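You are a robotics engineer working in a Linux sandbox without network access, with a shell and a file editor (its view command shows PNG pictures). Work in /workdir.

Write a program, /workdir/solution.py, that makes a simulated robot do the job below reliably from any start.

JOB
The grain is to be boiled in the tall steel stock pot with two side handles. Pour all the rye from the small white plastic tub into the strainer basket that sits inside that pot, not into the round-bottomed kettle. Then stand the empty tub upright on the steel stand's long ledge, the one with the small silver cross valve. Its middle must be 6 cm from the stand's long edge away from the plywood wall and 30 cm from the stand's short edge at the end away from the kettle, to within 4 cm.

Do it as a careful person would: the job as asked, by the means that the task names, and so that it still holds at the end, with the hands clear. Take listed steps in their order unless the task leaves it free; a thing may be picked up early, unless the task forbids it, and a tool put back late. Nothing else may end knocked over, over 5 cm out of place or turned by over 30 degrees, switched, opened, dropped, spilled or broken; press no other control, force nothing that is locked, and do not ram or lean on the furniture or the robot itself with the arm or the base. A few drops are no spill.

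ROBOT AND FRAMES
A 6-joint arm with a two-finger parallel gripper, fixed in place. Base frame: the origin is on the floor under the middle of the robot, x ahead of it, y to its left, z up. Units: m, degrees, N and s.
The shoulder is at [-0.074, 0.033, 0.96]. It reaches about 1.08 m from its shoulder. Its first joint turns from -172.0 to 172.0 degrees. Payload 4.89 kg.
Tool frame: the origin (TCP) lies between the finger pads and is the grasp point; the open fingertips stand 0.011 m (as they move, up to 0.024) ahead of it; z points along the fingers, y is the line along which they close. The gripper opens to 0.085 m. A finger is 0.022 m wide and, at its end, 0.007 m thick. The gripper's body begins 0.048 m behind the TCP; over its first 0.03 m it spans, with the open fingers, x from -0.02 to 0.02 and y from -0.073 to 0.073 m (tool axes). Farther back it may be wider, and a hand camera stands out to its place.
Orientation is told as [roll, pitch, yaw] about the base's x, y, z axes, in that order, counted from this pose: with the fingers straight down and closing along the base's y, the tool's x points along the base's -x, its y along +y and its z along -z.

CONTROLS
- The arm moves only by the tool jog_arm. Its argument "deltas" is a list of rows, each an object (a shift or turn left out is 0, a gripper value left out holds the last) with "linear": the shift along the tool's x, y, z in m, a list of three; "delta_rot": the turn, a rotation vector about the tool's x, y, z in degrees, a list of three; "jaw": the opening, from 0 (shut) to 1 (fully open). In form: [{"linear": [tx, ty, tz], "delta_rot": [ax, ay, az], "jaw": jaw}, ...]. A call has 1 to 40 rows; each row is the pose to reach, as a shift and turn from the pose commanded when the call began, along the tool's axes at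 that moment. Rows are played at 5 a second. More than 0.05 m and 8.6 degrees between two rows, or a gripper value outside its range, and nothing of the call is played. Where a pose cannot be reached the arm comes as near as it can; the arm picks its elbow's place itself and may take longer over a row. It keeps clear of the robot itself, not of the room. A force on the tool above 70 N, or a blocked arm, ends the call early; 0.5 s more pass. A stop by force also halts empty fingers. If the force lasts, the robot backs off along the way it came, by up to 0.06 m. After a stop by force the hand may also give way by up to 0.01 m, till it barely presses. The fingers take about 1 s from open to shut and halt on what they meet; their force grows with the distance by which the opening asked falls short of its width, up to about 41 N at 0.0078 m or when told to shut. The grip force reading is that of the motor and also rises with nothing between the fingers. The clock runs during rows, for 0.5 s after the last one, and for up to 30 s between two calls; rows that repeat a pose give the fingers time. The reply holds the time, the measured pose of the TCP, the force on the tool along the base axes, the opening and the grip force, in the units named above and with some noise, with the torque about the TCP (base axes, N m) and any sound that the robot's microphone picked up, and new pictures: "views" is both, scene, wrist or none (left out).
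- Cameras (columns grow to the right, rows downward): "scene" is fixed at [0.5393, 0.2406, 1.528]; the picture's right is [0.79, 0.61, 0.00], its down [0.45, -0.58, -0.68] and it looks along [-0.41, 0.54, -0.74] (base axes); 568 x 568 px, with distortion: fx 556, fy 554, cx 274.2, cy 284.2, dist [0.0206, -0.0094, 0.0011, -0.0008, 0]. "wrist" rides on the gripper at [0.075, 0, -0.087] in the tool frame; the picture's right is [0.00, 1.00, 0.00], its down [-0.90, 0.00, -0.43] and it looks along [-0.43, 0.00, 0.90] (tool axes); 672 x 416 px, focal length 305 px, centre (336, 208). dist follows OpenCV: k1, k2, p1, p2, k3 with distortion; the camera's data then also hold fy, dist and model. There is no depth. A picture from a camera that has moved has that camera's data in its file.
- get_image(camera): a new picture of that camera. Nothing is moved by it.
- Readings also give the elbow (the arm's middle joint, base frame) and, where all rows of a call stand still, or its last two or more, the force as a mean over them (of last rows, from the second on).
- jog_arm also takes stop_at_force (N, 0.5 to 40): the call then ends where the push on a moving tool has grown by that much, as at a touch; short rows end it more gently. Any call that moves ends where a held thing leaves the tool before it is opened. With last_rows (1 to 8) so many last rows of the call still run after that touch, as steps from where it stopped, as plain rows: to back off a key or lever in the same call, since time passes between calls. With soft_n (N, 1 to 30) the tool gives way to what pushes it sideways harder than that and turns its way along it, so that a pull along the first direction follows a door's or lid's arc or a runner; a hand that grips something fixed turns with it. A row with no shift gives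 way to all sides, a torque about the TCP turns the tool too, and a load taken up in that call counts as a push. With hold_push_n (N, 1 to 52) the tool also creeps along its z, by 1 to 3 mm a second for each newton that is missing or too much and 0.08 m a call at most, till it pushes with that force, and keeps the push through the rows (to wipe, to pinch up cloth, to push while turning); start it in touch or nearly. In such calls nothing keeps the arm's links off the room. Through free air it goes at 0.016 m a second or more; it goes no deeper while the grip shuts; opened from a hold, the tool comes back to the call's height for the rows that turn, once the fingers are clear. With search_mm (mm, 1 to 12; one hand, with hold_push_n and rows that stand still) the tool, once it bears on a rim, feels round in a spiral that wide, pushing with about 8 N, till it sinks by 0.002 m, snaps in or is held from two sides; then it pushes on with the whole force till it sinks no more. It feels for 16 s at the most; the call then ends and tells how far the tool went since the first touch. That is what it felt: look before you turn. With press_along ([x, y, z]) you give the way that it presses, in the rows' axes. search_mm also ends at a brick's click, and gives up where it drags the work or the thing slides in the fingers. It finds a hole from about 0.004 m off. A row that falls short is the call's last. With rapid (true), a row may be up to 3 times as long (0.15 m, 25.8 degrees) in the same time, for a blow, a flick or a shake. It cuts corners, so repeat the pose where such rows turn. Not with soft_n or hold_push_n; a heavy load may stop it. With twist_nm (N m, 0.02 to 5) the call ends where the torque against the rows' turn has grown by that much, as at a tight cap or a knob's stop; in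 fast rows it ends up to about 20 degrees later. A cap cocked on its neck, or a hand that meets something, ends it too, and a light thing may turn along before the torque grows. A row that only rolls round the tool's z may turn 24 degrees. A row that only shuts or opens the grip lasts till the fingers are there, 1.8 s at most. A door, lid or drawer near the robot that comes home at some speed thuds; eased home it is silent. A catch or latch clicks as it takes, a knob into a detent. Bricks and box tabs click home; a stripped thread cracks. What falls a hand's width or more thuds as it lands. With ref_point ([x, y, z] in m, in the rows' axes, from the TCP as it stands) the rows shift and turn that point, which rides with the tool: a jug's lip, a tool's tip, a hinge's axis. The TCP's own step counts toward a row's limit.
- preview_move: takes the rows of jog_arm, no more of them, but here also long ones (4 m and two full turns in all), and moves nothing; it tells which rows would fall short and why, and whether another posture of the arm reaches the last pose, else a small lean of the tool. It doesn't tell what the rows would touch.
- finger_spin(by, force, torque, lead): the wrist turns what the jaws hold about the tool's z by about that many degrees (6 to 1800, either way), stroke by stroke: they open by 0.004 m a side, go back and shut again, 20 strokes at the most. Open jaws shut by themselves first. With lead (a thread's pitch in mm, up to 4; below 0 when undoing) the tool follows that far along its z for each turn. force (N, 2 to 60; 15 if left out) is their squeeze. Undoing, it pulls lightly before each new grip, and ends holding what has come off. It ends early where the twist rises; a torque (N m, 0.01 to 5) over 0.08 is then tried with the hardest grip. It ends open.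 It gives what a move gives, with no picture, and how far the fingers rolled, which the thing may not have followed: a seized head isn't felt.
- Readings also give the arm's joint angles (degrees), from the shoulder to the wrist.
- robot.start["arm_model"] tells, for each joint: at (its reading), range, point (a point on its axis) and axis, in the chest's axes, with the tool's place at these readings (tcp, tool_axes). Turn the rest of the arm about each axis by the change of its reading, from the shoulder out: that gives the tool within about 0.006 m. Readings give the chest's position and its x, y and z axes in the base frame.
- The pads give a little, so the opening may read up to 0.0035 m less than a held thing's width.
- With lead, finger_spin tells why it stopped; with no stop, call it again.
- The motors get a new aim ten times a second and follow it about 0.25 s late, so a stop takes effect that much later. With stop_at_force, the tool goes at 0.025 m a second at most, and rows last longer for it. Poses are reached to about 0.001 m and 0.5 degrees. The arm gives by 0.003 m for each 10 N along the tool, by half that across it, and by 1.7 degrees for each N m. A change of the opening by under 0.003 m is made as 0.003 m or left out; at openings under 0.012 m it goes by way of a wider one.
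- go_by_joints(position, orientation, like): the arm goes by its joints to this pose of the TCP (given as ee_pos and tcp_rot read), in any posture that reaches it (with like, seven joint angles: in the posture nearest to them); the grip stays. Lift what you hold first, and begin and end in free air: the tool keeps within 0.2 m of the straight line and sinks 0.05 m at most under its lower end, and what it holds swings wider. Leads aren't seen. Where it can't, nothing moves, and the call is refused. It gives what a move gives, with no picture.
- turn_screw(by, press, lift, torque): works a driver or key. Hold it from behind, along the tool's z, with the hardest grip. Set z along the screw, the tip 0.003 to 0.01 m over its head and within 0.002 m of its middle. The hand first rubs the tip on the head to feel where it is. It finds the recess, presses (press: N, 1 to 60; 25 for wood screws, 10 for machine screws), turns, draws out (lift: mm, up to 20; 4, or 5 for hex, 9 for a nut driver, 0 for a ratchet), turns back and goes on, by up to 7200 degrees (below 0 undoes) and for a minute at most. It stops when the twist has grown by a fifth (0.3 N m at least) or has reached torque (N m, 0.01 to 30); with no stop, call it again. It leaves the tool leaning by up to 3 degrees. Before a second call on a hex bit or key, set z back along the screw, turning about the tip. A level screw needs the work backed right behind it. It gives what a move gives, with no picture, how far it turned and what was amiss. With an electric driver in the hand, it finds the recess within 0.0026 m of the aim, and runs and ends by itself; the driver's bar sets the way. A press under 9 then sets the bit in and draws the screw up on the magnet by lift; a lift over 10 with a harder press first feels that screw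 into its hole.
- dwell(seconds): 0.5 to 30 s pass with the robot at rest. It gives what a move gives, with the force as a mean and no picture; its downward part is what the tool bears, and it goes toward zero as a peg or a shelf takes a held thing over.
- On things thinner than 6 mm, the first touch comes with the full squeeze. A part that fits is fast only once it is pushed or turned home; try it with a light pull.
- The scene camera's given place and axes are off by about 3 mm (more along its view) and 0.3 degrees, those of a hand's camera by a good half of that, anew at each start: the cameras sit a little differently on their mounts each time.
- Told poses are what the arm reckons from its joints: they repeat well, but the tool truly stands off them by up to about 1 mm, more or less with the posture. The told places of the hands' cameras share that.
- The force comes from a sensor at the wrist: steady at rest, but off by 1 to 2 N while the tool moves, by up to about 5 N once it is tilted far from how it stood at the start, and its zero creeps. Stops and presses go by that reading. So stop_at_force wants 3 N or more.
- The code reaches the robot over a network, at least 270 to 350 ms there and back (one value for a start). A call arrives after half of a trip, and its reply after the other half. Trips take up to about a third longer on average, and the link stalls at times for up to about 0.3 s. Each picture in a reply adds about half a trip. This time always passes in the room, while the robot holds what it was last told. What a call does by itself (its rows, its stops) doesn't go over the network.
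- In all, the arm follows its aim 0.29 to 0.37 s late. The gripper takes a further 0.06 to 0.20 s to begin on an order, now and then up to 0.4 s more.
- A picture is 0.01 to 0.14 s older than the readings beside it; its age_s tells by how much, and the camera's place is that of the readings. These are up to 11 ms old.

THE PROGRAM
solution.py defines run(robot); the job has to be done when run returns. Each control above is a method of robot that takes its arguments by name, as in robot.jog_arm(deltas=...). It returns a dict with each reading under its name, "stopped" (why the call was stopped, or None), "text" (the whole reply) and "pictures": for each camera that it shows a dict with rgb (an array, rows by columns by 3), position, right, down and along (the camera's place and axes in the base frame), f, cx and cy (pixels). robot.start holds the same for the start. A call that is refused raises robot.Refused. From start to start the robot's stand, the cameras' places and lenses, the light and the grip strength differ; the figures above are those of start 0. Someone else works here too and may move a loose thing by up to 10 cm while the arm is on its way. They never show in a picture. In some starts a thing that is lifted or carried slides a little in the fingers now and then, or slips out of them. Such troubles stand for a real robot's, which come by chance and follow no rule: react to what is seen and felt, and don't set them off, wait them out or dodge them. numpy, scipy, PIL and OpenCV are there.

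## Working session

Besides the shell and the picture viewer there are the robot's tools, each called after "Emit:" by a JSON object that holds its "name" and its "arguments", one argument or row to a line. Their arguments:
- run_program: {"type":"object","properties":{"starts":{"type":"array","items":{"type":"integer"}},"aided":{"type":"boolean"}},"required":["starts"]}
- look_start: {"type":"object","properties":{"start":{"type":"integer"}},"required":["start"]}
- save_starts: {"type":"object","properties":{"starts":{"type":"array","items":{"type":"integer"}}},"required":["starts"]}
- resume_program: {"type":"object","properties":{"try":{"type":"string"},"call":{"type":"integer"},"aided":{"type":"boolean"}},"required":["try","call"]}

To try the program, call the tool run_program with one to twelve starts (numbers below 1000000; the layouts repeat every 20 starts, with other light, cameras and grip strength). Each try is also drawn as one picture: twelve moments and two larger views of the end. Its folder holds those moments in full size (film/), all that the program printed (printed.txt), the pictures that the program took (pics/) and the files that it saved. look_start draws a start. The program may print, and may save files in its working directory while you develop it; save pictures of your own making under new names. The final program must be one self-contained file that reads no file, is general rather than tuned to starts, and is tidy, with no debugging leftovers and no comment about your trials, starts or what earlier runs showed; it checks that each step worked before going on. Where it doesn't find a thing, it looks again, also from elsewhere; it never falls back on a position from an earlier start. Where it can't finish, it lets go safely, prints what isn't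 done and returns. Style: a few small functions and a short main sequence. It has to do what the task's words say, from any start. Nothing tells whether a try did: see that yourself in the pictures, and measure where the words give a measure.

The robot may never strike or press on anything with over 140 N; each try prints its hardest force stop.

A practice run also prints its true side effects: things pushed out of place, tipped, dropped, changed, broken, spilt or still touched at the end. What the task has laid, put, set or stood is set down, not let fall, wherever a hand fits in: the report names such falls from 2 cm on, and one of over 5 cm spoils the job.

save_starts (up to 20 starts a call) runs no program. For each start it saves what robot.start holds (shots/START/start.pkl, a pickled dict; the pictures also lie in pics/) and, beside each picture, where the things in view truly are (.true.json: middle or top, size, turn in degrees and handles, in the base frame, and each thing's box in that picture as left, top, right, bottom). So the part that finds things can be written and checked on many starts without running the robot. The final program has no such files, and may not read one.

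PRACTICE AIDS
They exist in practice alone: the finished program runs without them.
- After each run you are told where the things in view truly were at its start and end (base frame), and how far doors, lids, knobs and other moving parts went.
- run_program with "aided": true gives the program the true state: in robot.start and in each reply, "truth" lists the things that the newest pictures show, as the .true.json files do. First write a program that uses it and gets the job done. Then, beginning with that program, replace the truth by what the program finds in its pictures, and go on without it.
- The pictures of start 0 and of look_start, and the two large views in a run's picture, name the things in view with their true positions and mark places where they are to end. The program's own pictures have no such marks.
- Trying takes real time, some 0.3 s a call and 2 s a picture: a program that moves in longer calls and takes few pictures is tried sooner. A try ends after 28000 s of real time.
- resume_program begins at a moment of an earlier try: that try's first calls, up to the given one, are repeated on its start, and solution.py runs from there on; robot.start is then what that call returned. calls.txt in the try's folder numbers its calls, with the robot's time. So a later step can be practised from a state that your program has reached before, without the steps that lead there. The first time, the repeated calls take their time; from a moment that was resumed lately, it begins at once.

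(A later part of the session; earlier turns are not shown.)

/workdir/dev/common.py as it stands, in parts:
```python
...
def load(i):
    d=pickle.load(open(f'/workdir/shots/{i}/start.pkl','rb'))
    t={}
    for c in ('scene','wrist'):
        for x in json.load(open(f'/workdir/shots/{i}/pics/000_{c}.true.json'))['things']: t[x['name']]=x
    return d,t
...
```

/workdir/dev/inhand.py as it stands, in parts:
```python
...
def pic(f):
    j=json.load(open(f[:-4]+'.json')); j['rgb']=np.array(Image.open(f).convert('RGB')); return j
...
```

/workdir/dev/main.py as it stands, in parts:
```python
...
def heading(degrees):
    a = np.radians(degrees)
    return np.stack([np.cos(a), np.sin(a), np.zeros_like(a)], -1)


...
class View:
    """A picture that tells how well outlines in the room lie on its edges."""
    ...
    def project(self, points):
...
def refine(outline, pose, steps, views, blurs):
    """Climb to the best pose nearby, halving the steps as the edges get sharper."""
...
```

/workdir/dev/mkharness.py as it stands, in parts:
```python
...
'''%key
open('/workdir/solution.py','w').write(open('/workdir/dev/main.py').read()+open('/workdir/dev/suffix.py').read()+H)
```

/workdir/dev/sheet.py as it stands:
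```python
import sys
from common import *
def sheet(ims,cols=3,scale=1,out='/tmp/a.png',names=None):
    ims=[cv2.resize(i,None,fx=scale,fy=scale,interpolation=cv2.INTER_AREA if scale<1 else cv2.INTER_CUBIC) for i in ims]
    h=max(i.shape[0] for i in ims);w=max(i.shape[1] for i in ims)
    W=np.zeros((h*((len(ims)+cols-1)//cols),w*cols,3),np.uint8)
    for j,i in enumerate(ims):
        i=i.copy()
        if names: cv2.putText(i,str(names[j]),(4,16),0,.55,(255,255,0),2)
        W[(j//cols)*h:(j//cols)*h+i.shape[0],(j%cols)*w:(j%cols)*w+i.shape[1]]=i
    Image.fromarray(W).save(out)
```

Emit:
{"name": "run_program", "arguments": {
  "starts": [312,313,314,315,316,317,318,319,320,321,322,323]
}}

```text
start 312: the program ran to its end; ended at 81 s after 31 calls; force stops 0; side effects: none; picture: runs/017_start312/film.png
truly, at the start (base frame, m): rye tub middle [0.387, 0.773, 0.512], turned -45.0 degrees; big strainer basket middle [0.021, 0.818, 0.552], turned -45.0 degrees; kettle stand ledge top [0.387, 0.773, 0.452], turned -45.0 degrees
truly, at the end (base frame, m): rye tub middle [0.275, 0.659, 0.512], turned -26.0 degrees; big strainer basket middle [0.021, 0.818, 0.552], turned -45.0 degrees; kettle stand ledge top [0.387, 0.773, 0.452], turned -45.0 degrees; small cross valve middle [0.18, 0.561, 0.508], turned to 0.0 degrees (shut 0.0, open 180.0)
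truly, parts that move: small cross valve turns from 0 (shut) to 180 (open) degrees: 0 at the start, 0 to 0 on the way, 0 at the end; red steam valve turns from 0 (shut) to 180 (open) degrees: 0 at the start, 0 to 0 on the way, 0 at the end; basket bail turns from 0 (shut) to 180 (open) degrees: -0 at the start, -0 to -0 on the way, -0 at the end
Done: the rye is poured and the empty tub stands at its place.

start 313: the program ran to its end; ended at 81 s after 31 calls; force stops 0; side effects: none; picture: runs/017_start313/film.png
truly, at the start (base frame, m): rye tub middle [0.457, 0.702, 0.512], turned -45.0 degrees; big strainer basket middle [0.091, 0.747, 0.552], turned -45.0 degrees
truly, at the end (base frame, m): rye tub middle [0.346, 0.589, 0.512], turned -26.0 degrees; big strainer basket middle [0.091, 0.747, 0.552], turned -45.0 degrees; kettle stand ledge top [0.457, 0.702, 0.452], turned -45.0 degrees; small cross valve middle [0.251, 0.49, 0.508], turned to 0.0 degrees (shut 0.0, open 180.0)
truly, parts that move: small cross valve turns from 0 (shut) to 180 (open) degrees: 0 at the start, 0 to 0 on the way, 0 at the end; red steam valve turns from 0 (shut) to 180 (open) degrees: 0 at the start, 0 to 0 on the way, 0 at the end; basket bail turns from 0 (shut) to 180 (open) degrees: -0 at the start, -0 to -0 on the way, -0 at the end
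Done: the rye is poured and the empty tub stands at its place.

start 314: the program ran to its end; ended at 80 s after 31 calls; force stops 0; side effects: none; picture: runs/017_start314/film.png
truly, at the start (base frame, m): rye tub middle [0.422, 0.738, 0.512], turned -45.0 degrees; big strainer basket middle [0.056, 0.783, 0.552], turned -45.0 degrees; kettle stand ledge top [0.422, 0.738, 0.452], turned -45.0 degrees
truly, at the end (base frame, m): rye tub middle [0.313, 0.62, 0.512], turned -37.0 degrees; big strainer basket middle [0.056, 0.783, 0.552], turned -45.0 degrees; kettle stand ledge top [0.422, 0.738, 0.452], turned -45.0 degrees; small cross valve middle [0.216, 0.525, 0.508], turned to 0.0 degrees (shut 0.0, open 180.0)
truly, parts that move: small cross valve turns from 0 (shut) to 180 (open) degrees: 0 at the start, 0 to 0 on the way, 0 at the end; red steam valve turns from 0 (shut) to 180 (open) degrees: 0 at the start, 0 to 0 on the way, 0 at the end; basket bail turns from 0 (shut) to 180 (open) degrees: -0 at the start, -0 to -0 on the way, -0 at the end
Done: the rye is poured and the empty tub stands at its place.

start 315: the program ran to its end; ended at 81 s after 31 calls; force stops 0; side effects: none; picture: runs/017_start315/film.png
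truly, at the start (base frame, m): rye tub middle [0.422, 0.738, 0.512], turned -45.0 degrees; big strainer basket middle [0.056, 0.783, 0.552], turned -45.0 degrees; basket bail middle [-0.045, 0.801, 0.733], turned to -0.0 degrees (shut 0.0, open 180.0)
truly, at the end (base frame, m): rye tub middle [0.312, 0.622, 0.512], turned -37.0 degrees; big strainer basket middle [0.056, 0.783, 0.552], turned -45.0 degrees; kettle stand ledge top [0.422, 0.738, 0.452], turned -45.0 degrees; small cross valve middle [0.216, 0.525, 0.508], turned to 0.0 degrees (shut 0.0, open 180.0)
truly, parts that move: basket bail turns from 0 (shut) to 180 (open) degrees: -0 at the start, -0 to -0 on the way, -0 at the end; small cross valve turns from 0 (shut) to 180 (open) degrees: 0 at the start, 0 to 0 on the way, 0 at the end; red steam valve turns from 0 (shut) to 180 (open) degrees: 0 at the start, 0 to 0 on the way, 0 at the end
Done: the rye is poured and the empty tub stands at its place.

start 316: the program ran to its end; ended at 79 s after 31 calls; force stops 0; side effects: none; picture: runs/017_start316/film.png
truly, at the start (base frame, m): rye tub middle [0.422, 0.738, 0.512], turned -45.0 degrees; big strainer basket middle [0.056, 0.783, 0.552], turned -45.0 degrees
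truly, at the end (base frame, m): rye tub middle [0.315, 0.625, 0.512], turned -30.0 degrees; big strainer basket middle [0.056, 0.783, 0.552], turned -45.0 degrees; kettle stand ledge top [0.422, 0.738, 0.452], turned -45.0 degrees; small cross valve middle [0.216, 0.525, 0.508], turned to 0.0 degrees (shut 0.0, open 180.0)
truly, parts that move: small cross valve turns from 0 (shut) to 180 (open) degrees: 0 at the start, 0 to 0 on the way, 0 at the end; red steam valve turns from 0 (shut) to 180 (open) degrees: 0 at the start, 0 to 0 on the way, 0 at the end; basket bail turns from 0 (shut) to 180 (open) degrees: -0 at the start, -0 to -0 on the way, -0 at the end
Done: the rye is poured and the empty tub stands at its place.

start 317: the program ran to its end; ended at 83 s after 32 calls; force stops 0; side effects: none; picture: runs/017_start317/film.png
truly, at the start (base frame, m): rye tub middle [0.422, 0.738, 0.512], turned -45.0 degrees; big strainer basket middle [0.056, 0.783, 0.552], turned -45.0 degrees
truly, at the end (base frame, m): rye tub middle [0.311, 0.623, 0.512], turned -25.0 degrees; big strainer basket middle [0.056, 0.783, 0.552], turned -45.0 degrees; kettle stand ledge top [0.422, 0.738, 0.452], turned -45.0 degrees; small cross valve middle [0.216, 0.525, 0.508], turned to 0.0 degrees (shut 0.0, open 180.0)
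truly, parts that move: small cross valve turns from 0 (shut) to 180 (open) degrees: 0 at the start, 0 to 0 on the way, 0 at the end; red steam valve turns from 0 (shut) to 180 (open) degrees: 0 at the start, 0 to 0 on the way, 0 at the end; basket bail turns from 0 (shut) to 180 (open) degrees: -0 at the start, -0 to -0 on the way, -0 at the end
Done: the rye is poured and the empty tub stands at its place.

start 318: the program ran to its end; ended at 83 s after 31 calls; force stops 0; side effects: none; picture: runs/017_start318/film.png
truly, at the start (base frame, m): rye tub middle [0.422, 0.738, 0.512], turned -45.0 degrees; big strainer basket middle [0.056, 0.783, 0.552], turned -45.0 degrees; basket bail middle [-0.045, 0.801, 0.733], turned to -0.0 degrees (shut 0.0, open 180.0)
truly, at the end (base frame, m): rye tub middle [0.31, 0.623, 0.512], turned -30.0 degrees; big strainer basket middle [0.056, 0.783, 0.552], turned -45.0 degrees; kettle stand ledge top [0.422, 0.738, 0.452], turned -45.0 degrees; small cross valve middle [0.215, 0.525, 0.508], turned to 0.0 degrees (shut 0.0, open 180.0)
truly, parts that move: basket bail turns from 0 (shut) to 180 (open) degrees: -0 at the start, -0 to -0 on the way, -0 at the end; small cross valve turns from 0 (shut) to 180 (open) degrees: 0 at the start, 0 to 0 on the way, 0 at the end; red steam valve turns from 0 (shut) to 180 (open) degrees: 0 at the start, 0 to 0 on the way, 0 at the end
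Done: the rye is poured and the empty tub stands at its place.

start 319: the program ran to its end; ended at 79 s after 31 calls; force stops 0; side effects: none; picture: runs/017_start319/film.png
truly, at the start (base frame, m): rye tub middle [0.422, 0.738, 0.512], turned -45.0 degrees; big strainer basket middle [0.056, 0.783, 0.552], turned -45.0 degrees
truly, at the end (base frame, m): rye tub middle [0.312, 0.623, 0.512], turned -37.0 degrees; big strainer basket middle [0.056, 0.783, 0.552], turned -45.0 degrees; kettle stand ledge top [0.422, 0.738, 0.452], turned -45.0 degrees; small cross valve middle [0.216, 0.525, 0.508], turned to 0.0 degrees (shut 0.0, open 180.0)
truly, parts that move: small cross valve turns from 0 (shut) to 180 (open) degrees: 0 at the start, 0 to 0 on the way, 0 at the end; red steam valve turns from 0 (shut) to 180 (open) degrees: 0 at the start, 0 to 0 on the way, 0 at the end; basket bail turns from 0 (shut) to 180 (open) degrees: -0 at the start, -0 to -0 on the way, -0 at the end
Done: the rye is poured and the empty tub stands at its place.

start 320: the program ran to its end; ended at 81 s after 31 calls; force stops 0; side effects: none; picture: runs/017_start320/film.png
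truly, at the start (base frame, m): rye tub middle [0.386, 0.773, 0.512], turned -45.0 degrees; big strainer basket middle [0.02, 0.818, 0.552], turned -45.0 degrees
truly, at the end (base frame, m): rye tub middle [0.272, 0.658, 0.512], turned -26.0 degrees; big strainer basket middle [0.02, 0.818, 0.552], turned -45.0 degrees; kettle stand ledge top [0.386, 0.773, 0.452], turned -45.0 degrees; small cross valve middle [0.18, 0.561, 0.508], turned to 0.0 degrees (shut 0.0, open 180.0)
truly, parts that move: small cross valve turns from 0 (shut) to 180 (open) degrees: 0 at the start, 0 to 0 on the way, 0 at the end; red steam valve turns from 0 (shut) to 180 (open) degrees: 0 at the start, 0 to 0 on the way, 0 at the end; basket bail turns from 0 (shut) to 180 (open) degrees: -0 at the start, -0 to -0 on the way, -0 at the end
Done: the rye is poured and the empty tub stands at its place.

start 321: the program ran to its end; ended at 78 s after 31 calls; force stops 0; side effects: none; picture: runs/017_start321/film.png
truly, at the start (base frame, m): rye tub middle [0.457, 0.702, 0.512], turned -45.0 degrees; big strainer basket middle [0.091, 0.747, 0.552], turned -45.0 degrees
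truly, at the end (base frame, m): rye tub middle [0.343, 0.586, 0.512], turned -26.0 degrees; big strainer basket middle [0.091, 0.747, 0.552], turned -45.0 degrees; kettle stand ledge top [0.457, 0.702, 0.452], turned -45.0 degrees; small cross valve middle [0.251, 0.49, 0.508], turned to 0.0 degrees (shut 0.0, open 180.0)
truly, parts that move: small cross valve turns from 0 (shut) to 180 (open) degrees: 0 at the start, 0 to 0 on the way, 0 at the end; red steam valve turns from 0 (shut) to 180 (open) degrees: 0 at the start, 0 to 0 on the way, 0 at the end; basket bail turns from 0 (shut) to 180 (open) degrees: -0 at the start, -0 to -0 on the way, -0 at the end
Done: the rye is poured and the empty tub stands at its place.

start 322: the program ran to its end; ended at 81 s after 31 calls; force stops 0; side effects: none; picture: runs/017_start322/film.png
truly, at the start (base frame, m): rye tub middle [0.422, 0.738, 0.512], turned -45.0 degrees; big strainer basket middle [0.056, 0.783, 0.552], turned -45.0 degrees
truly, at the end (base frame, m): rye tub middle [0.31, 0.626, 0.512], turned -26.0 degrees; big strainer basket middle [0.056, 0.783, 0.552], turned -45.0 degrees; kettle stand ledge top [0.422, 0.738, 0.452], turned -45.0 degrees; small cross valve middle [0.215, 0.525, 0.508], turned to 0.0 degrees (shut 0.0, open 180.0)
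truly, parts that move: small cross valve turns from 0 (shut) to 180 (open) degrees: 0 at the start, 0 to 0 on the way, 0 at the end; red steam valve turns from 0 (shut) to 180 (open) degrees: 0 at the start, 0 to 0 on the way, 0 at the end; basket bail turns from 0 (shut) to 180 (open) degrees: -0 at the start, -0 to -0 on the way, -0 at the end
Done: the rye is poured and the empty tub stands at its place.

start 323: the program ran to its end; ended at 80 s after 31 calls; force stops 0; side effects: none; picture: runs/017_start323/film.png
truly, at the start (base frame, m): rye tub middle [0.387, 0.773, 0.512], turned -45.0 degrees; big strainer basket middle [0.021, 0.818, 0.552], turned -45.0 degrees
truly, at the end (base frame, m): rye tub middle [0.279, 0.663, 0.512], turned -25.0 degrees; big strainer basket middle [0.021, 0.818, 0.552], turned -45.0 degrees; kettle stand ledge top [0.387, 0.773, 0.452], turned -45.0 degrees; small cross valve middle [0.18, 0.561, 0.508], turned to 0.0 degrees (shut 0.0, open 180.0)
truly, parts that move: small cross valve turns from 0 (shut) to 180 (open) degrees: 0 at the start, 0 to 0 on the way, 0 at the end; red steam valve turns from 0 (shut) to 180 (open) degrees: 0 at the start, 0 to 0 on the way, 0 at the end; basket bail turns from 0 (shut) to 180 (open) degrees: -0 at the start, -0 to -0 on the way, -0 at the end
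Done: the rye is poured and the empty tub stands at its place.
```

```bash
cd /workdir && python - <<'E'
import sys,glob; sys.path.insert(0,'/workdir/dev')
from sheet import *
S={312:((.387,.773),(.275,.659)),313:((.457,.702),(.346,.589)),314:((.422,.738),(.313,.62)),315:((.422,.738),(.312,.622)),316:((.422,.738),(.315,.625)),317:((.422,.738),(.311,.623)),318:((.422,.738),(.31,.623)),319:((.422,.738),(.312,.623)),320:((.386,.773),(.272,.658)),321:((.457,.702),(.343,.586)),322:((.422,.738),(.31,.626)),323:((.387,.773),(.279,.663))}
ims=[];names=[]
for s,(a,b) in S.items():
    e=np.subtract(b,np.add(a,(-.118,-.122)))
    C=[l.split() for l in open(f'runs/017_start{s}/calls.txt') if l[0].isdigit()]
    k=max(i for i,c in enumerate(C) if c[3]=='dwell'); T=[float(c[1]) for c in C[k:]]
    print(s,'miss %.1f cm'%(100*np.linalg.norm(e)),'descent s',np.round(np.diff(T)[1:4],1),end=' | ')
    p=sorted(glob.glob(f'runs/017_start{s}/pics/*wrist.png'))
    ims.append(np.array(Image.open(p[-1]).convert('RGB'))[85:265,246:426]); names.append(s)
for s in (312,313,316,317,320,322):
    f=sorted(glob.glob(f'runs/017_start{s}/film/*')); t=[int(x.split('_')[-1][:-5]) for x in f]
    j=int(np.argmin(np.abs(np.array(t)-49))); ims.append(cv2.resize(np.array(Image.open(f[j]).convert('RGB')),(180,180),interpolation=cv2.INTER_AREA)); names.append(f'{s} {t[j]}s')
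sheet(ims,cols=6,names=names,scale=1.2)
E
```

```text
312 miss 1.0 cm descent s [2.8 1.6 1.8] | 313 miss 1.1 cm descent s [3.3 1.5 2. ] | 314 miss 1.0 cm descent s [2.6 1.5 2. ] | 315 miss 1.0 cm descent s [2.7 1.5 1.8] | 316 miss 1.4 cm descent s [2.8 1.5 1.9] | 317 miss 1.0 cm descent s [4.2 1.5 2. ] | 318 miss 0.9 cm descent s [2.8 1.6 2. ] | 319 miss 1.1 cm descent s [2.7 1.5 1.9] | 320 miss 0.8 cm descent s [3.  1.6 1.8] | 321 miss 0.7 cm descent s [3.2 1.5 1.7] | 322 miss 1.2 cm descent s [3.3 1.5 1.8] | 323 miss 1.6 cm descent s [3.1 1.4 1.8] | 
```

View /tmp/a.png

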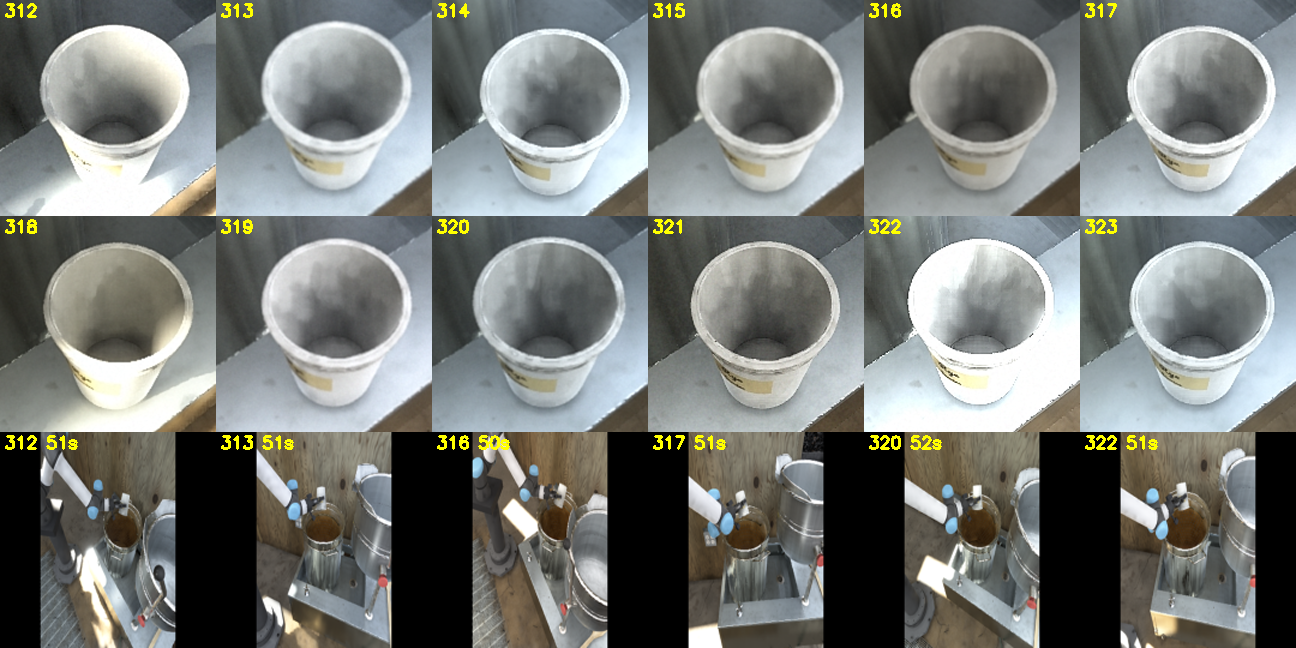

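```bash
cd /workdir && cat > dev/t11.py <<'E'
import sys,glob,json,pickle; sys.path.insert(0,'/workdir/dev')
from sheet import *
import main as M
out=[]
for d in glob.glob('shots/*'):
    s=pickle.load(open(d+'/start.pkl','rb')); v=M.View(s['pictures']['scene'])
    T=json.load(open(d+'/pics/000_scene.true.json')); T=T if isinstance(T,list) else T.get('things',T)
    m=[t for t in (T if isinstance(T,list) else [dict(name=k,**x) for k,x in T.items()]) if 'tub' in t['name']]
    if not m: continue
    c=np.array(m[0]['middle']); P=np.array([c-.06*M.UP+a*M.heading(45) for a in (-.06,.06)]+[c]); x,y=v.project(P)
    b=v.rgb[y.astype(int),x.astype(int)].mean(1); out.append((int(np.sort(b)[1:].mean()),int(d.split('/')[1])))
print(len(out),sorted(out)[::-1][:8])
E
python dev/t11.py; python - <<'E'
import sys,glob,json; sys.path.insert(0,'/workdir/dev')
from inhand import *
for s,t in ((322,(.31,.626,.512)),(312,(.275,.659,.512)),(316,(.315,.625,.512))):
    v=M.View(pic(sorted(glob.glob(f'/workdir/runs/017_start{s}/pics/*wrist.png'))[-1]))
    print(s,M.refine(M.tub_outline,np.array(t),(.002,.002,.001),[v],(3,2,1.5))[1])
E
```

```text
322 0.5917499
312 0.64658725
316 0.7603792Traceback (most recent call last):
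  File "/workdir/dev/t11.py", line 10, in <module>
    c=np.array(m[0]['middle']); P=np.array([c-.06*M.UP+a*M.heading(45) for a in (-.06,.06)]+[c]); x,y=v.project(P)
               ~~~~^^^^^^^^^^
KeyError: 'middle'
```

```bash
cd /workdir && python -c "
import json;T=json.load(open('shots/0/pics/000_scene.true.json'));print(str(T)[:260])"
```

```text
{'time_s': 0.0, 'things': [{'name': 'rye tub', 'centre': [0.387, 0.773, 0.512], 'size': [0.084, 0.082, 0.12], 'yaw': -45.0, 'tilt': 0, 'foot_top_z': [0.452, 0.572], 'box': [361, 403, 410, 468]}, {'name': 'big strainer basket', 'centre': [0.021, 0.818, 0.552], 
```

```bash
cd /workdir && sed -i "s/\['middle'\]/['centre']/" dev/t11.py && python dev/t11.py
```

```text
80 [(232, 21), (229, 15), (227, 137), (215, 39), (215, 12), (213, 30), (210, 136), (209, 123)]
```

Emit:
{"name": "run_program", "arguments": {
  "starts": [137,30,136,123,5004,5005,5006,5007,5008,5009,5010,5011]
}}

```text
start 137: the program ran to its end; ended at 80 s after 31 calls; force stops 0; side effects: none; picture: runs/018_start137/film.png
truly, at the start (base frame, m): rye tub middle [0.422, 0.738, 0.512], turned -45.0 degrees; big strainer basket middle [0.056, 0.783, 0.552], turned -45.0 degrees; kettle stand ledge top [0.422, 0.738, 0.452], turned -45.0 degrees; basket bail middle [-0.045, 0.801, 0.733], turned to -0.0 degrees (shut 0.0, open 180.0)
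truly, at the end (base frame, m): rye tub middle [0.311, 0.622, 0.512], turned -37.0 degrees; big strainer basket middle [0.056, 0.783, 0.552], turned -45.0 degrees; kettle stand ledge top [0.422, 0.738, 0.452], turned -45.0 degrees; small cross valve middle [0.215, 0.525, 0.508], turned to 0.0 degrees (shut 0.0, open 180.0)
truly, parts that move: basket bail turns from 0 (shut) to 180 (open) degrees: -0 at the start, -0 to -0 on the way, -0 at the end; small cross valve turns from 0 (shut) to 180 (open) degrees: 0 at the start, 0 to 0 on the way, 0 at the end; red steam valve turns from 0 (shut) to 180 (open) degrees: 0 at the start, 0 to 0 on the way, 0 at the end
Done: the rye is poured and the empty tub stands at its place.

start 30: the program ran to its end; ended at 80 s after 31 calls; force stops 0; side effects: none; picture: runs/018_start30/film.png
truly, at the start (base frame, m): rye tub middle [0.457, 0.702, 0.512], turned -45.0 degrees; big strainer basket middle [0.091, 0.747, 0.552], turned -45.0 degrees
truly, at the end (base frame, m): rye tub middle [0.347, 0.59, 0.512], turned -26.0 degrees; big strainer basket middle [0.091, 0.747, 0.552], turned -45.0 degrees; kettle stand ledge top [0.457, 0.702, 0.452], turned -45.0 degrees; small cross valve middle [0.251, 0.49, 0.508], turned to 0.0 degrees (shut 0.0, open 180.0)
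truly, parts that move: small cross valve turns from 0 (shut) to 180 (open) degrees: 0 at the start, 0 to 0 on the way, 0 at the end; red steam valve turns from 0 (shut) to 180 (open) degrees: 0 at the start, 0 to 0 on the way, 0 at the end; basket bail turns from 0 (shut) to 180 (open) degrees: -0 at the start, -0 to -0 on the way, -0 at the end
Done: the rye is poured and the empty tub stands at its place.

start 136: the program ran to its end; ended at 78 s after 31 calls; force stops 0; side effects: none; picture: runs/018_start136/film.png
truly, at the start (base frame, m): rye tub middle [0.422, 0.738, 0.512], turned -45.0 degrees; big strainer basket middle [0.056, 0.783, 0.552], turned -45.0 degrees
truly, at the end (base frame, m): rye tub middle [0.311, 0.622, 0.512], turned -37.0 degrees; big strainer basket middle [0.056, 0.783, 0.552], turned -45.0 degrees; kettle stand ledge top [0.422, 0.738, 0.452], turned -45.0 degrees; small cross valve middle [0.216, 0.525, 0.508], turned to 0.0 degrees (shut 0.0, open 180.0)
truly, parts that move: small cross valve turns from 0 (shut) to 180 (open) degrees: 0 at the start, 0 to 0 on the way, 0 at the end; red steam valve turns from 0 (shut) to 180 (open) degrees: 0 at the start, 0 to 0 on the way, 0 at the end; basket bail turns from 0 (shut) to 180 (open) degrees: -0 at the start, -0 to -0 on the way, -0 at the end
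Done: the rye is poured and the empty tub stands at its place.

start 123: the program ran to its end; ended at 82 s after 31 calls; force stops 0; side effects: none; picture: runs/018_start123/film.png
truly, at the start (base frame, m): rye tub middle [0.386, 0.773, 0.512], turned -45.0 degrees; big strainer basket middle [0.02, 0.818, 0.552], turned -45.0 degrees; kettle stand ledge top [0.386, 0.773, 0.452], turned -45.0 degrees
truly, at the end (base frame, m): rye tub middle [0.276, 0.658, 0.512], turned -37.0 degrees; big strainer basket middle [0.02, 0.818, 0.552], turned -45.0 degrees; kettle stand ledge top [0.386, 0.773, 0.452], turned -45.0 degrees; small cross valve middle [0.18, 0.561, 0.508], turned to 0.0 degrees (shut 0.0, open 180.0)
truly, parts that move: small cross valve turns from 0 (shut) to 180 (open) degrees: 0 at the start, 0 to 0 on the way, 0 at the end; red steam valve turns from 0 (shut) to 180 (open) degrees: 0 at the start, 0 to 0 on the way, 0 at the end; basket bail turns from 0 (shut) to 180 (open) degrees: -0 at the start, -0 to -0 on the way, -0 at the end
Done: the rye is poured and the empty tub stands at its place.

start 5004: the program ran to its end; ended at 81 s after 31 calls; force stops 0; side effects: none; picture: runs/018_start5004/film.png
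truly, at the start (base frame, m): rye tub middle [0.457, 0.702, 0.512], turned -45.0 degrees; big strainer basket middle [0.091, 0.747, 0.552], turned -45.0 degrees
truly, at the end (base frame, m): rye tub middle [0.35, 0.588, 0.512], turned -37.0 degrees; big strainer basket middle [0.091, 0.747, 0.552], turned -45.0 degrees; kettle stand ledge top [0.457, 0.702, 0.452], turned -45.0 degrees; small cross valve middle [0.251, 0.49, 0.508], turned to 0.0 degrees (shut 0.0, open 180.0)
truly, parts that move: small cross valve turns from 0 (shut) to 180 (open) degrees: 0 at the start, 0 to 0 on the way, 0 at the end; red steam valve turns from 0 (shut) to 180 (open) degrees: 0 at the start, 0 to 0 on the way, 0 at the end; basket bail turns from 0 (shut) to 180 (open) degrees: -0 at the start, -0 to -0 on the way, -0 at the end
Done: the rye is poured and the empty tub stands at its place.

start 5005: the program ran to its end; ended at 79 s after 31 calls; force stops 0; side effects: none; picture: runs/018_start5005/film.png
truly, at the start (base frame, m): rye tub middle [0.422, 0.738, 0.512], turned -45.0 degrees; big strainer basket middle [0.056, 0.783, 0.552], turned -45.0 degrees
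truly, at the end (base frame, m): rye tub middle [0.313, 0.622, 0.512], turned -27.0 degrees; big strainer basket middle [0.056, 0.783, 0.552], turned -45.0 degrees; kettle stand ledge top [0.422, 0.738, 0.452], turned -45.0 degrees; small cross valve middle [0.216, 0.525, 0.508], turned to 0.0 degrees (shut 0.0, open 180.0)
truly, parts that move: small cross valve turns from 0 (shut) to 180 (open) degrees: 0 at the start, 0 to 0 on the way, 0 at the end; red steam valve turns from 0 (shut) to 180 (open) degrees: 0 at the start, 0 to 0 on the way, 0 at the end; basket bail turns from 0 (shut) to 180 (open) degrees: -0 at the start, -0 to -0 on the way, -0 at the end
Done: the rye is poured and the empty tub stands at its place.

start 5006: the program ran to its end; ended at 81 s after 31 calls; force stops 0; side effects: none; picture: runs/018_start5006/film.png
truly, at the start (base frame, m): rye tub middle [0.387, 0.773, 0.512], turned -45.0 degrees; big strainer basket middle [0.021, 0.818, 0.552], turned -45.0 degrees
truly, at the end (base frame, m): rye tub middle [0.276, 0.658, 0.512], turned -37.0 degrees; big strainer basket middle [0.021, 0.818, 0.552], turned -45.0 degrees; kettle stand ledge top [0.387, 0.773, 0.452], turned -45.0 degrees; small cross valve middle [0.18, 0.561, 0.508], turned to 0.0 degrees (shut 0.0, open 180.0)
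truly, parts that move: small cross valve turns from 0 (shut) to 180 (open) degrees: 0 at the start, 0 to 0 on the way, 0 at the end; red steam valve turns from 0 (shut) to 180 (open) degrees: 0 at the start, 0 to 0 on the way, 0 at the end; basket bail turns from 0 (shut) to 180 (open) degrees: -0 at the start, -0 to -0 on the way, -0 at the end
Done: the rye is poured and the empty tub stands at its place.

start 5007: the program ran to its end; ended at 81 s after 31 calls; force stops 0; side effects: none; picture: runs/018_start5007/film.png
truly, at the start (base frame, m): rye tub middle [0.457, 0.702, 0.512], turned -45.0 degrees; big strainer basket middle [0.091, 0.747, 0.552], turned -45.0 degrees
truly, at the end (base frame, m): rye tub middle [0.347, 0.59, 0.512], turned -26.0 degrees; big strainer basket middle [0.091, 0.747, 0.552], turned -45.0 degrees; kettle stand ledge top [0.457, 0.702, 0.452], turned -45.0 degrees; small cross valve middle [0.251, 0.49, 0.508], turned to 0.0 degrees (shut 0.0, open 180.0)
truly, parts that move: small cross valve turns from 0 (shut) to 180 (open) degrees: 0 at the start, 0 to 0 on the way, 0 at the end; red steam valve turns from 0 (shut) to 180 (open) degrees: 0 at the start, 0 to 0 on the way, 0 at the end; basket bail turns from 0 (shut) to 180 (open) degrees: -0 at the start, -0 to -0 on the way, -0 at the end
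Done: the rye is poured and the empty tub stands at its place.

start 5008: the program ran to its end; ended at 83 s after 31 calls; force stops 0; side effects: none; picture: runs/018_start5008/film.png
truly, at the start (base frame, m): rye tub middle [0.422, 0.738, 0.512], turned -45.0 degrees; big strainer basket middle [0.056, 0.783, 0.552], turned -45.0 degrees
truly, at the end (base frame, m): rye tub middle [0.312, 0.622, 0.512], turned -36.0 degrees; big strainer basket middle [0.056, 0.783, 0.552], turned -45.0 degrees; kettle stand ledge top [0.422, 0.738, 0.452], turned -45.0 degrees; small cross valve middle [0.216, 0.525, 0.508], turned to 0.0 degrees (shut 0.0, open 180.0)
truly, parts that move: small cross valve turns from 0 (shut) to 180 (open) degrees: 0 at the start, 0 to 0 on the way, 0 at the end; red steam valve turns from 0 (shut) to 180 (open) degrees: 0 at the start, 0 to 0 on the way, 0 at the end; basket bail turns from 0 (shut) to 180 (open) degrees: -0 at the start, -0 to -0 on the way, -0 at the end
Done: the rye is poured and the empty tub stands at its place.

start 5009: the program ran to its end; ended at 80 s after 31 calls; force stops 0; side effects: none; picture: runs/018_start5009/film.png
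truly, at the start (base frame, m): rye tub middle [0.387, 0.773, 0.512], turned -45.0 degrees; big strainer basket middle [0.021, 0.818, 0.552], turned -45.0 degrees
truly, at the end (base frame, m): rye tub middle [0.277, 0.658, 0.512], turned -37.0 degrees; big strainer basket middle [0.021, 0.818, 0.552], turned -45.0 degrees; kettle stand ledge top [0.387, 0.773, 0.452], turned -45.0 degrees; small cross valve middle [0.18, 0.561, 0.508], turned to 0.0 degrees (shut 0.0, open 180.0)
truly, parts that move: small cross valve turns from 0 (shut) to 180 (open) degrees: 0 at the start, 0 to 0 on the way, 0 at the end; red steam valve turns from 0 (shut) to 180 (open) degrees: 0 at the start, 0 to 0 on the way, 0 at the end; basket bail turns from 0 (shut) to 180 (open) degrees: -0 at the start, -0 to -0 on the way, -0 at the end
Done: the rye is poured and the empty tub stands at its place.

start 5010: the program ran to its end; ended at 78 s after 31 calls; force stops 0; side effects: none; picture: runs/018_start5010/film.png
truly, at the start (base frame, m): rye tub middle [0.457, 0.702, 0.512], turned -45.0 degrees; big strainer basket middle [0.091, 0.747, 0.552], turned -45.0 degrees; kettle stand ledge top [0.457, 0.702, 0.452], turned -45.0 degrees; basket bail middle [-0.01, 0.765, 0.733], turned to -0.0 degrees (shut 0.0, open 180.0)
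truly, at the end (base frame, m): rye tub middle [0.347, 0.586, 0.512], turned -38.0 degrees; big strainer basket middle [0.091, 0.747, 0.552], turned -45.0 degrees; kettle stand ledge top [0.457, 0.702, 0.452], turned -45.0 degrees; small cross valve middle [0.251, 0.49, 0.508], turned to 0.0 degrees (shut 0.0, open 180.0)
truly, parts that move: basket bail turns from 0 (shut) to 180 (open) degrees: -0 at the start, -0 to -0 on the way, -0 at the end; small cross valve turns from 0 (shut) to 180 (open) degrees: 0 at the start, 0 to 0 on the way, 0 at the end; red steam valve turns from 0 (shut) to 180 (open) degrees: 0 at the start, 0 to 0 on the way, 0 at the end
Done: the rye is poured and the empty tub stands at its place.

start 5011: the program ran to its end; ended at 80 s after 31 calls; force stops 0; side effects: none; picture: runs/018_start5011/film.png
truly, at the start (base frame, m): rye tub middle [0.422, 0.738, 0.512], turned -45.0 degrees; big strainer basket middle [0.056, 0.783, 0.552], turned -45.0 degrees
truly, at the end (base frame, m): rye tub middle [0.31, 0.621, 0.512], turned -37.0 degrees; big strainer basket middle [0.056, 0.783, 0.552], turned -45.0 degrees; kettle stand ledge top [0.422, 0.738, 0.452], turned -45.0 degrees; small cross valve middle [0.216, 0.525, 0.508], turned to 0.0 degrees (shut 0.0, open 180.0)
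truly, parts that move: small cross valve turns from 0 (shut) to 180 (open) degrees: 0 at the start, 0 to 0 on the way, 0 at the end; red steam valve turns from 0 (shut) to 180 (open) degrees: 0 at the start, 0 to 0 on the way, 0 at the end; basket bail turns from 0 (shut) to 180 (open) degrees: -0 at the start, -0 to -0 on the way, -0 at the end
Done: the rye is poured and the empty tub stands at its place.
```

```bash
cd /workdir && md5sum solution.py runs/018_start5011/solution.py && python - <<'E'
import sys,glob; sys.path.insert(0,'/workdir/dev')
from sheet import *
A,B,C=(.387,.773),(.422,.738),(.457,.702)
S={137:(B,(.311,.622)),30:(C,(.347,.59)),136:(B,(.311,.622)),123:((.386,.773),(.276,.658)),5004:(C,(.35,.588)),5005:(B,(.313,.622)),5006:(A,(.276,.658)),5007:(C,(.347,.59)),5008:(B,(.312,.622)),5009:(A,(.277,.658)),5010:(C,(.347,.586)),5011:(B,(.31,.621))}
ims=[];names=[]
for s,(a,b) in S.items():
    print(s,'%.1f cm'%(100*np.linalg.norm(np.subtract(b,np.add(a,(-.118,-.122))))),end=' | ')
    p=sorted(glob.glob(f'runs/018_start{s}/pics/*wrist.png'))
    ims.append(np.array(Image.open(p[-1]).convert('RGB'))[85:265,246:426]); names.append(s)
sheet(ims,cols=6,names=names)
E
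```

```text
2f52632c047326a1f86ec89b817d1475  solution.py
2f52632c047326a1f86ec89b817d1475  runs/018_start5011/solution.py
137 0.9 cm | 30 1.3 cm | 136 0.9 cm | 123 1.1 cm | 5004 1.4 cm | 5005 1.1 cm | 5006 1.0 cm | 5007 1.3 cm | 5008 1.0 cm | 5009 1.1 cm | 5010 1.0 cm | 5011 0.8 cm | 
```

View /tmp/a.png

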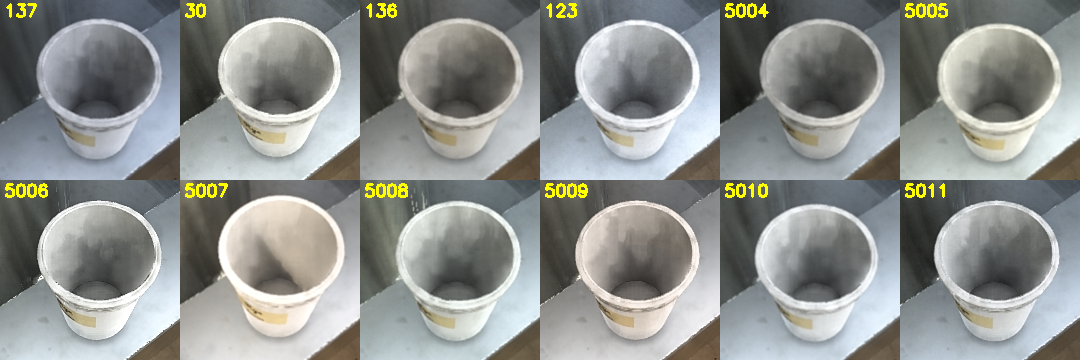

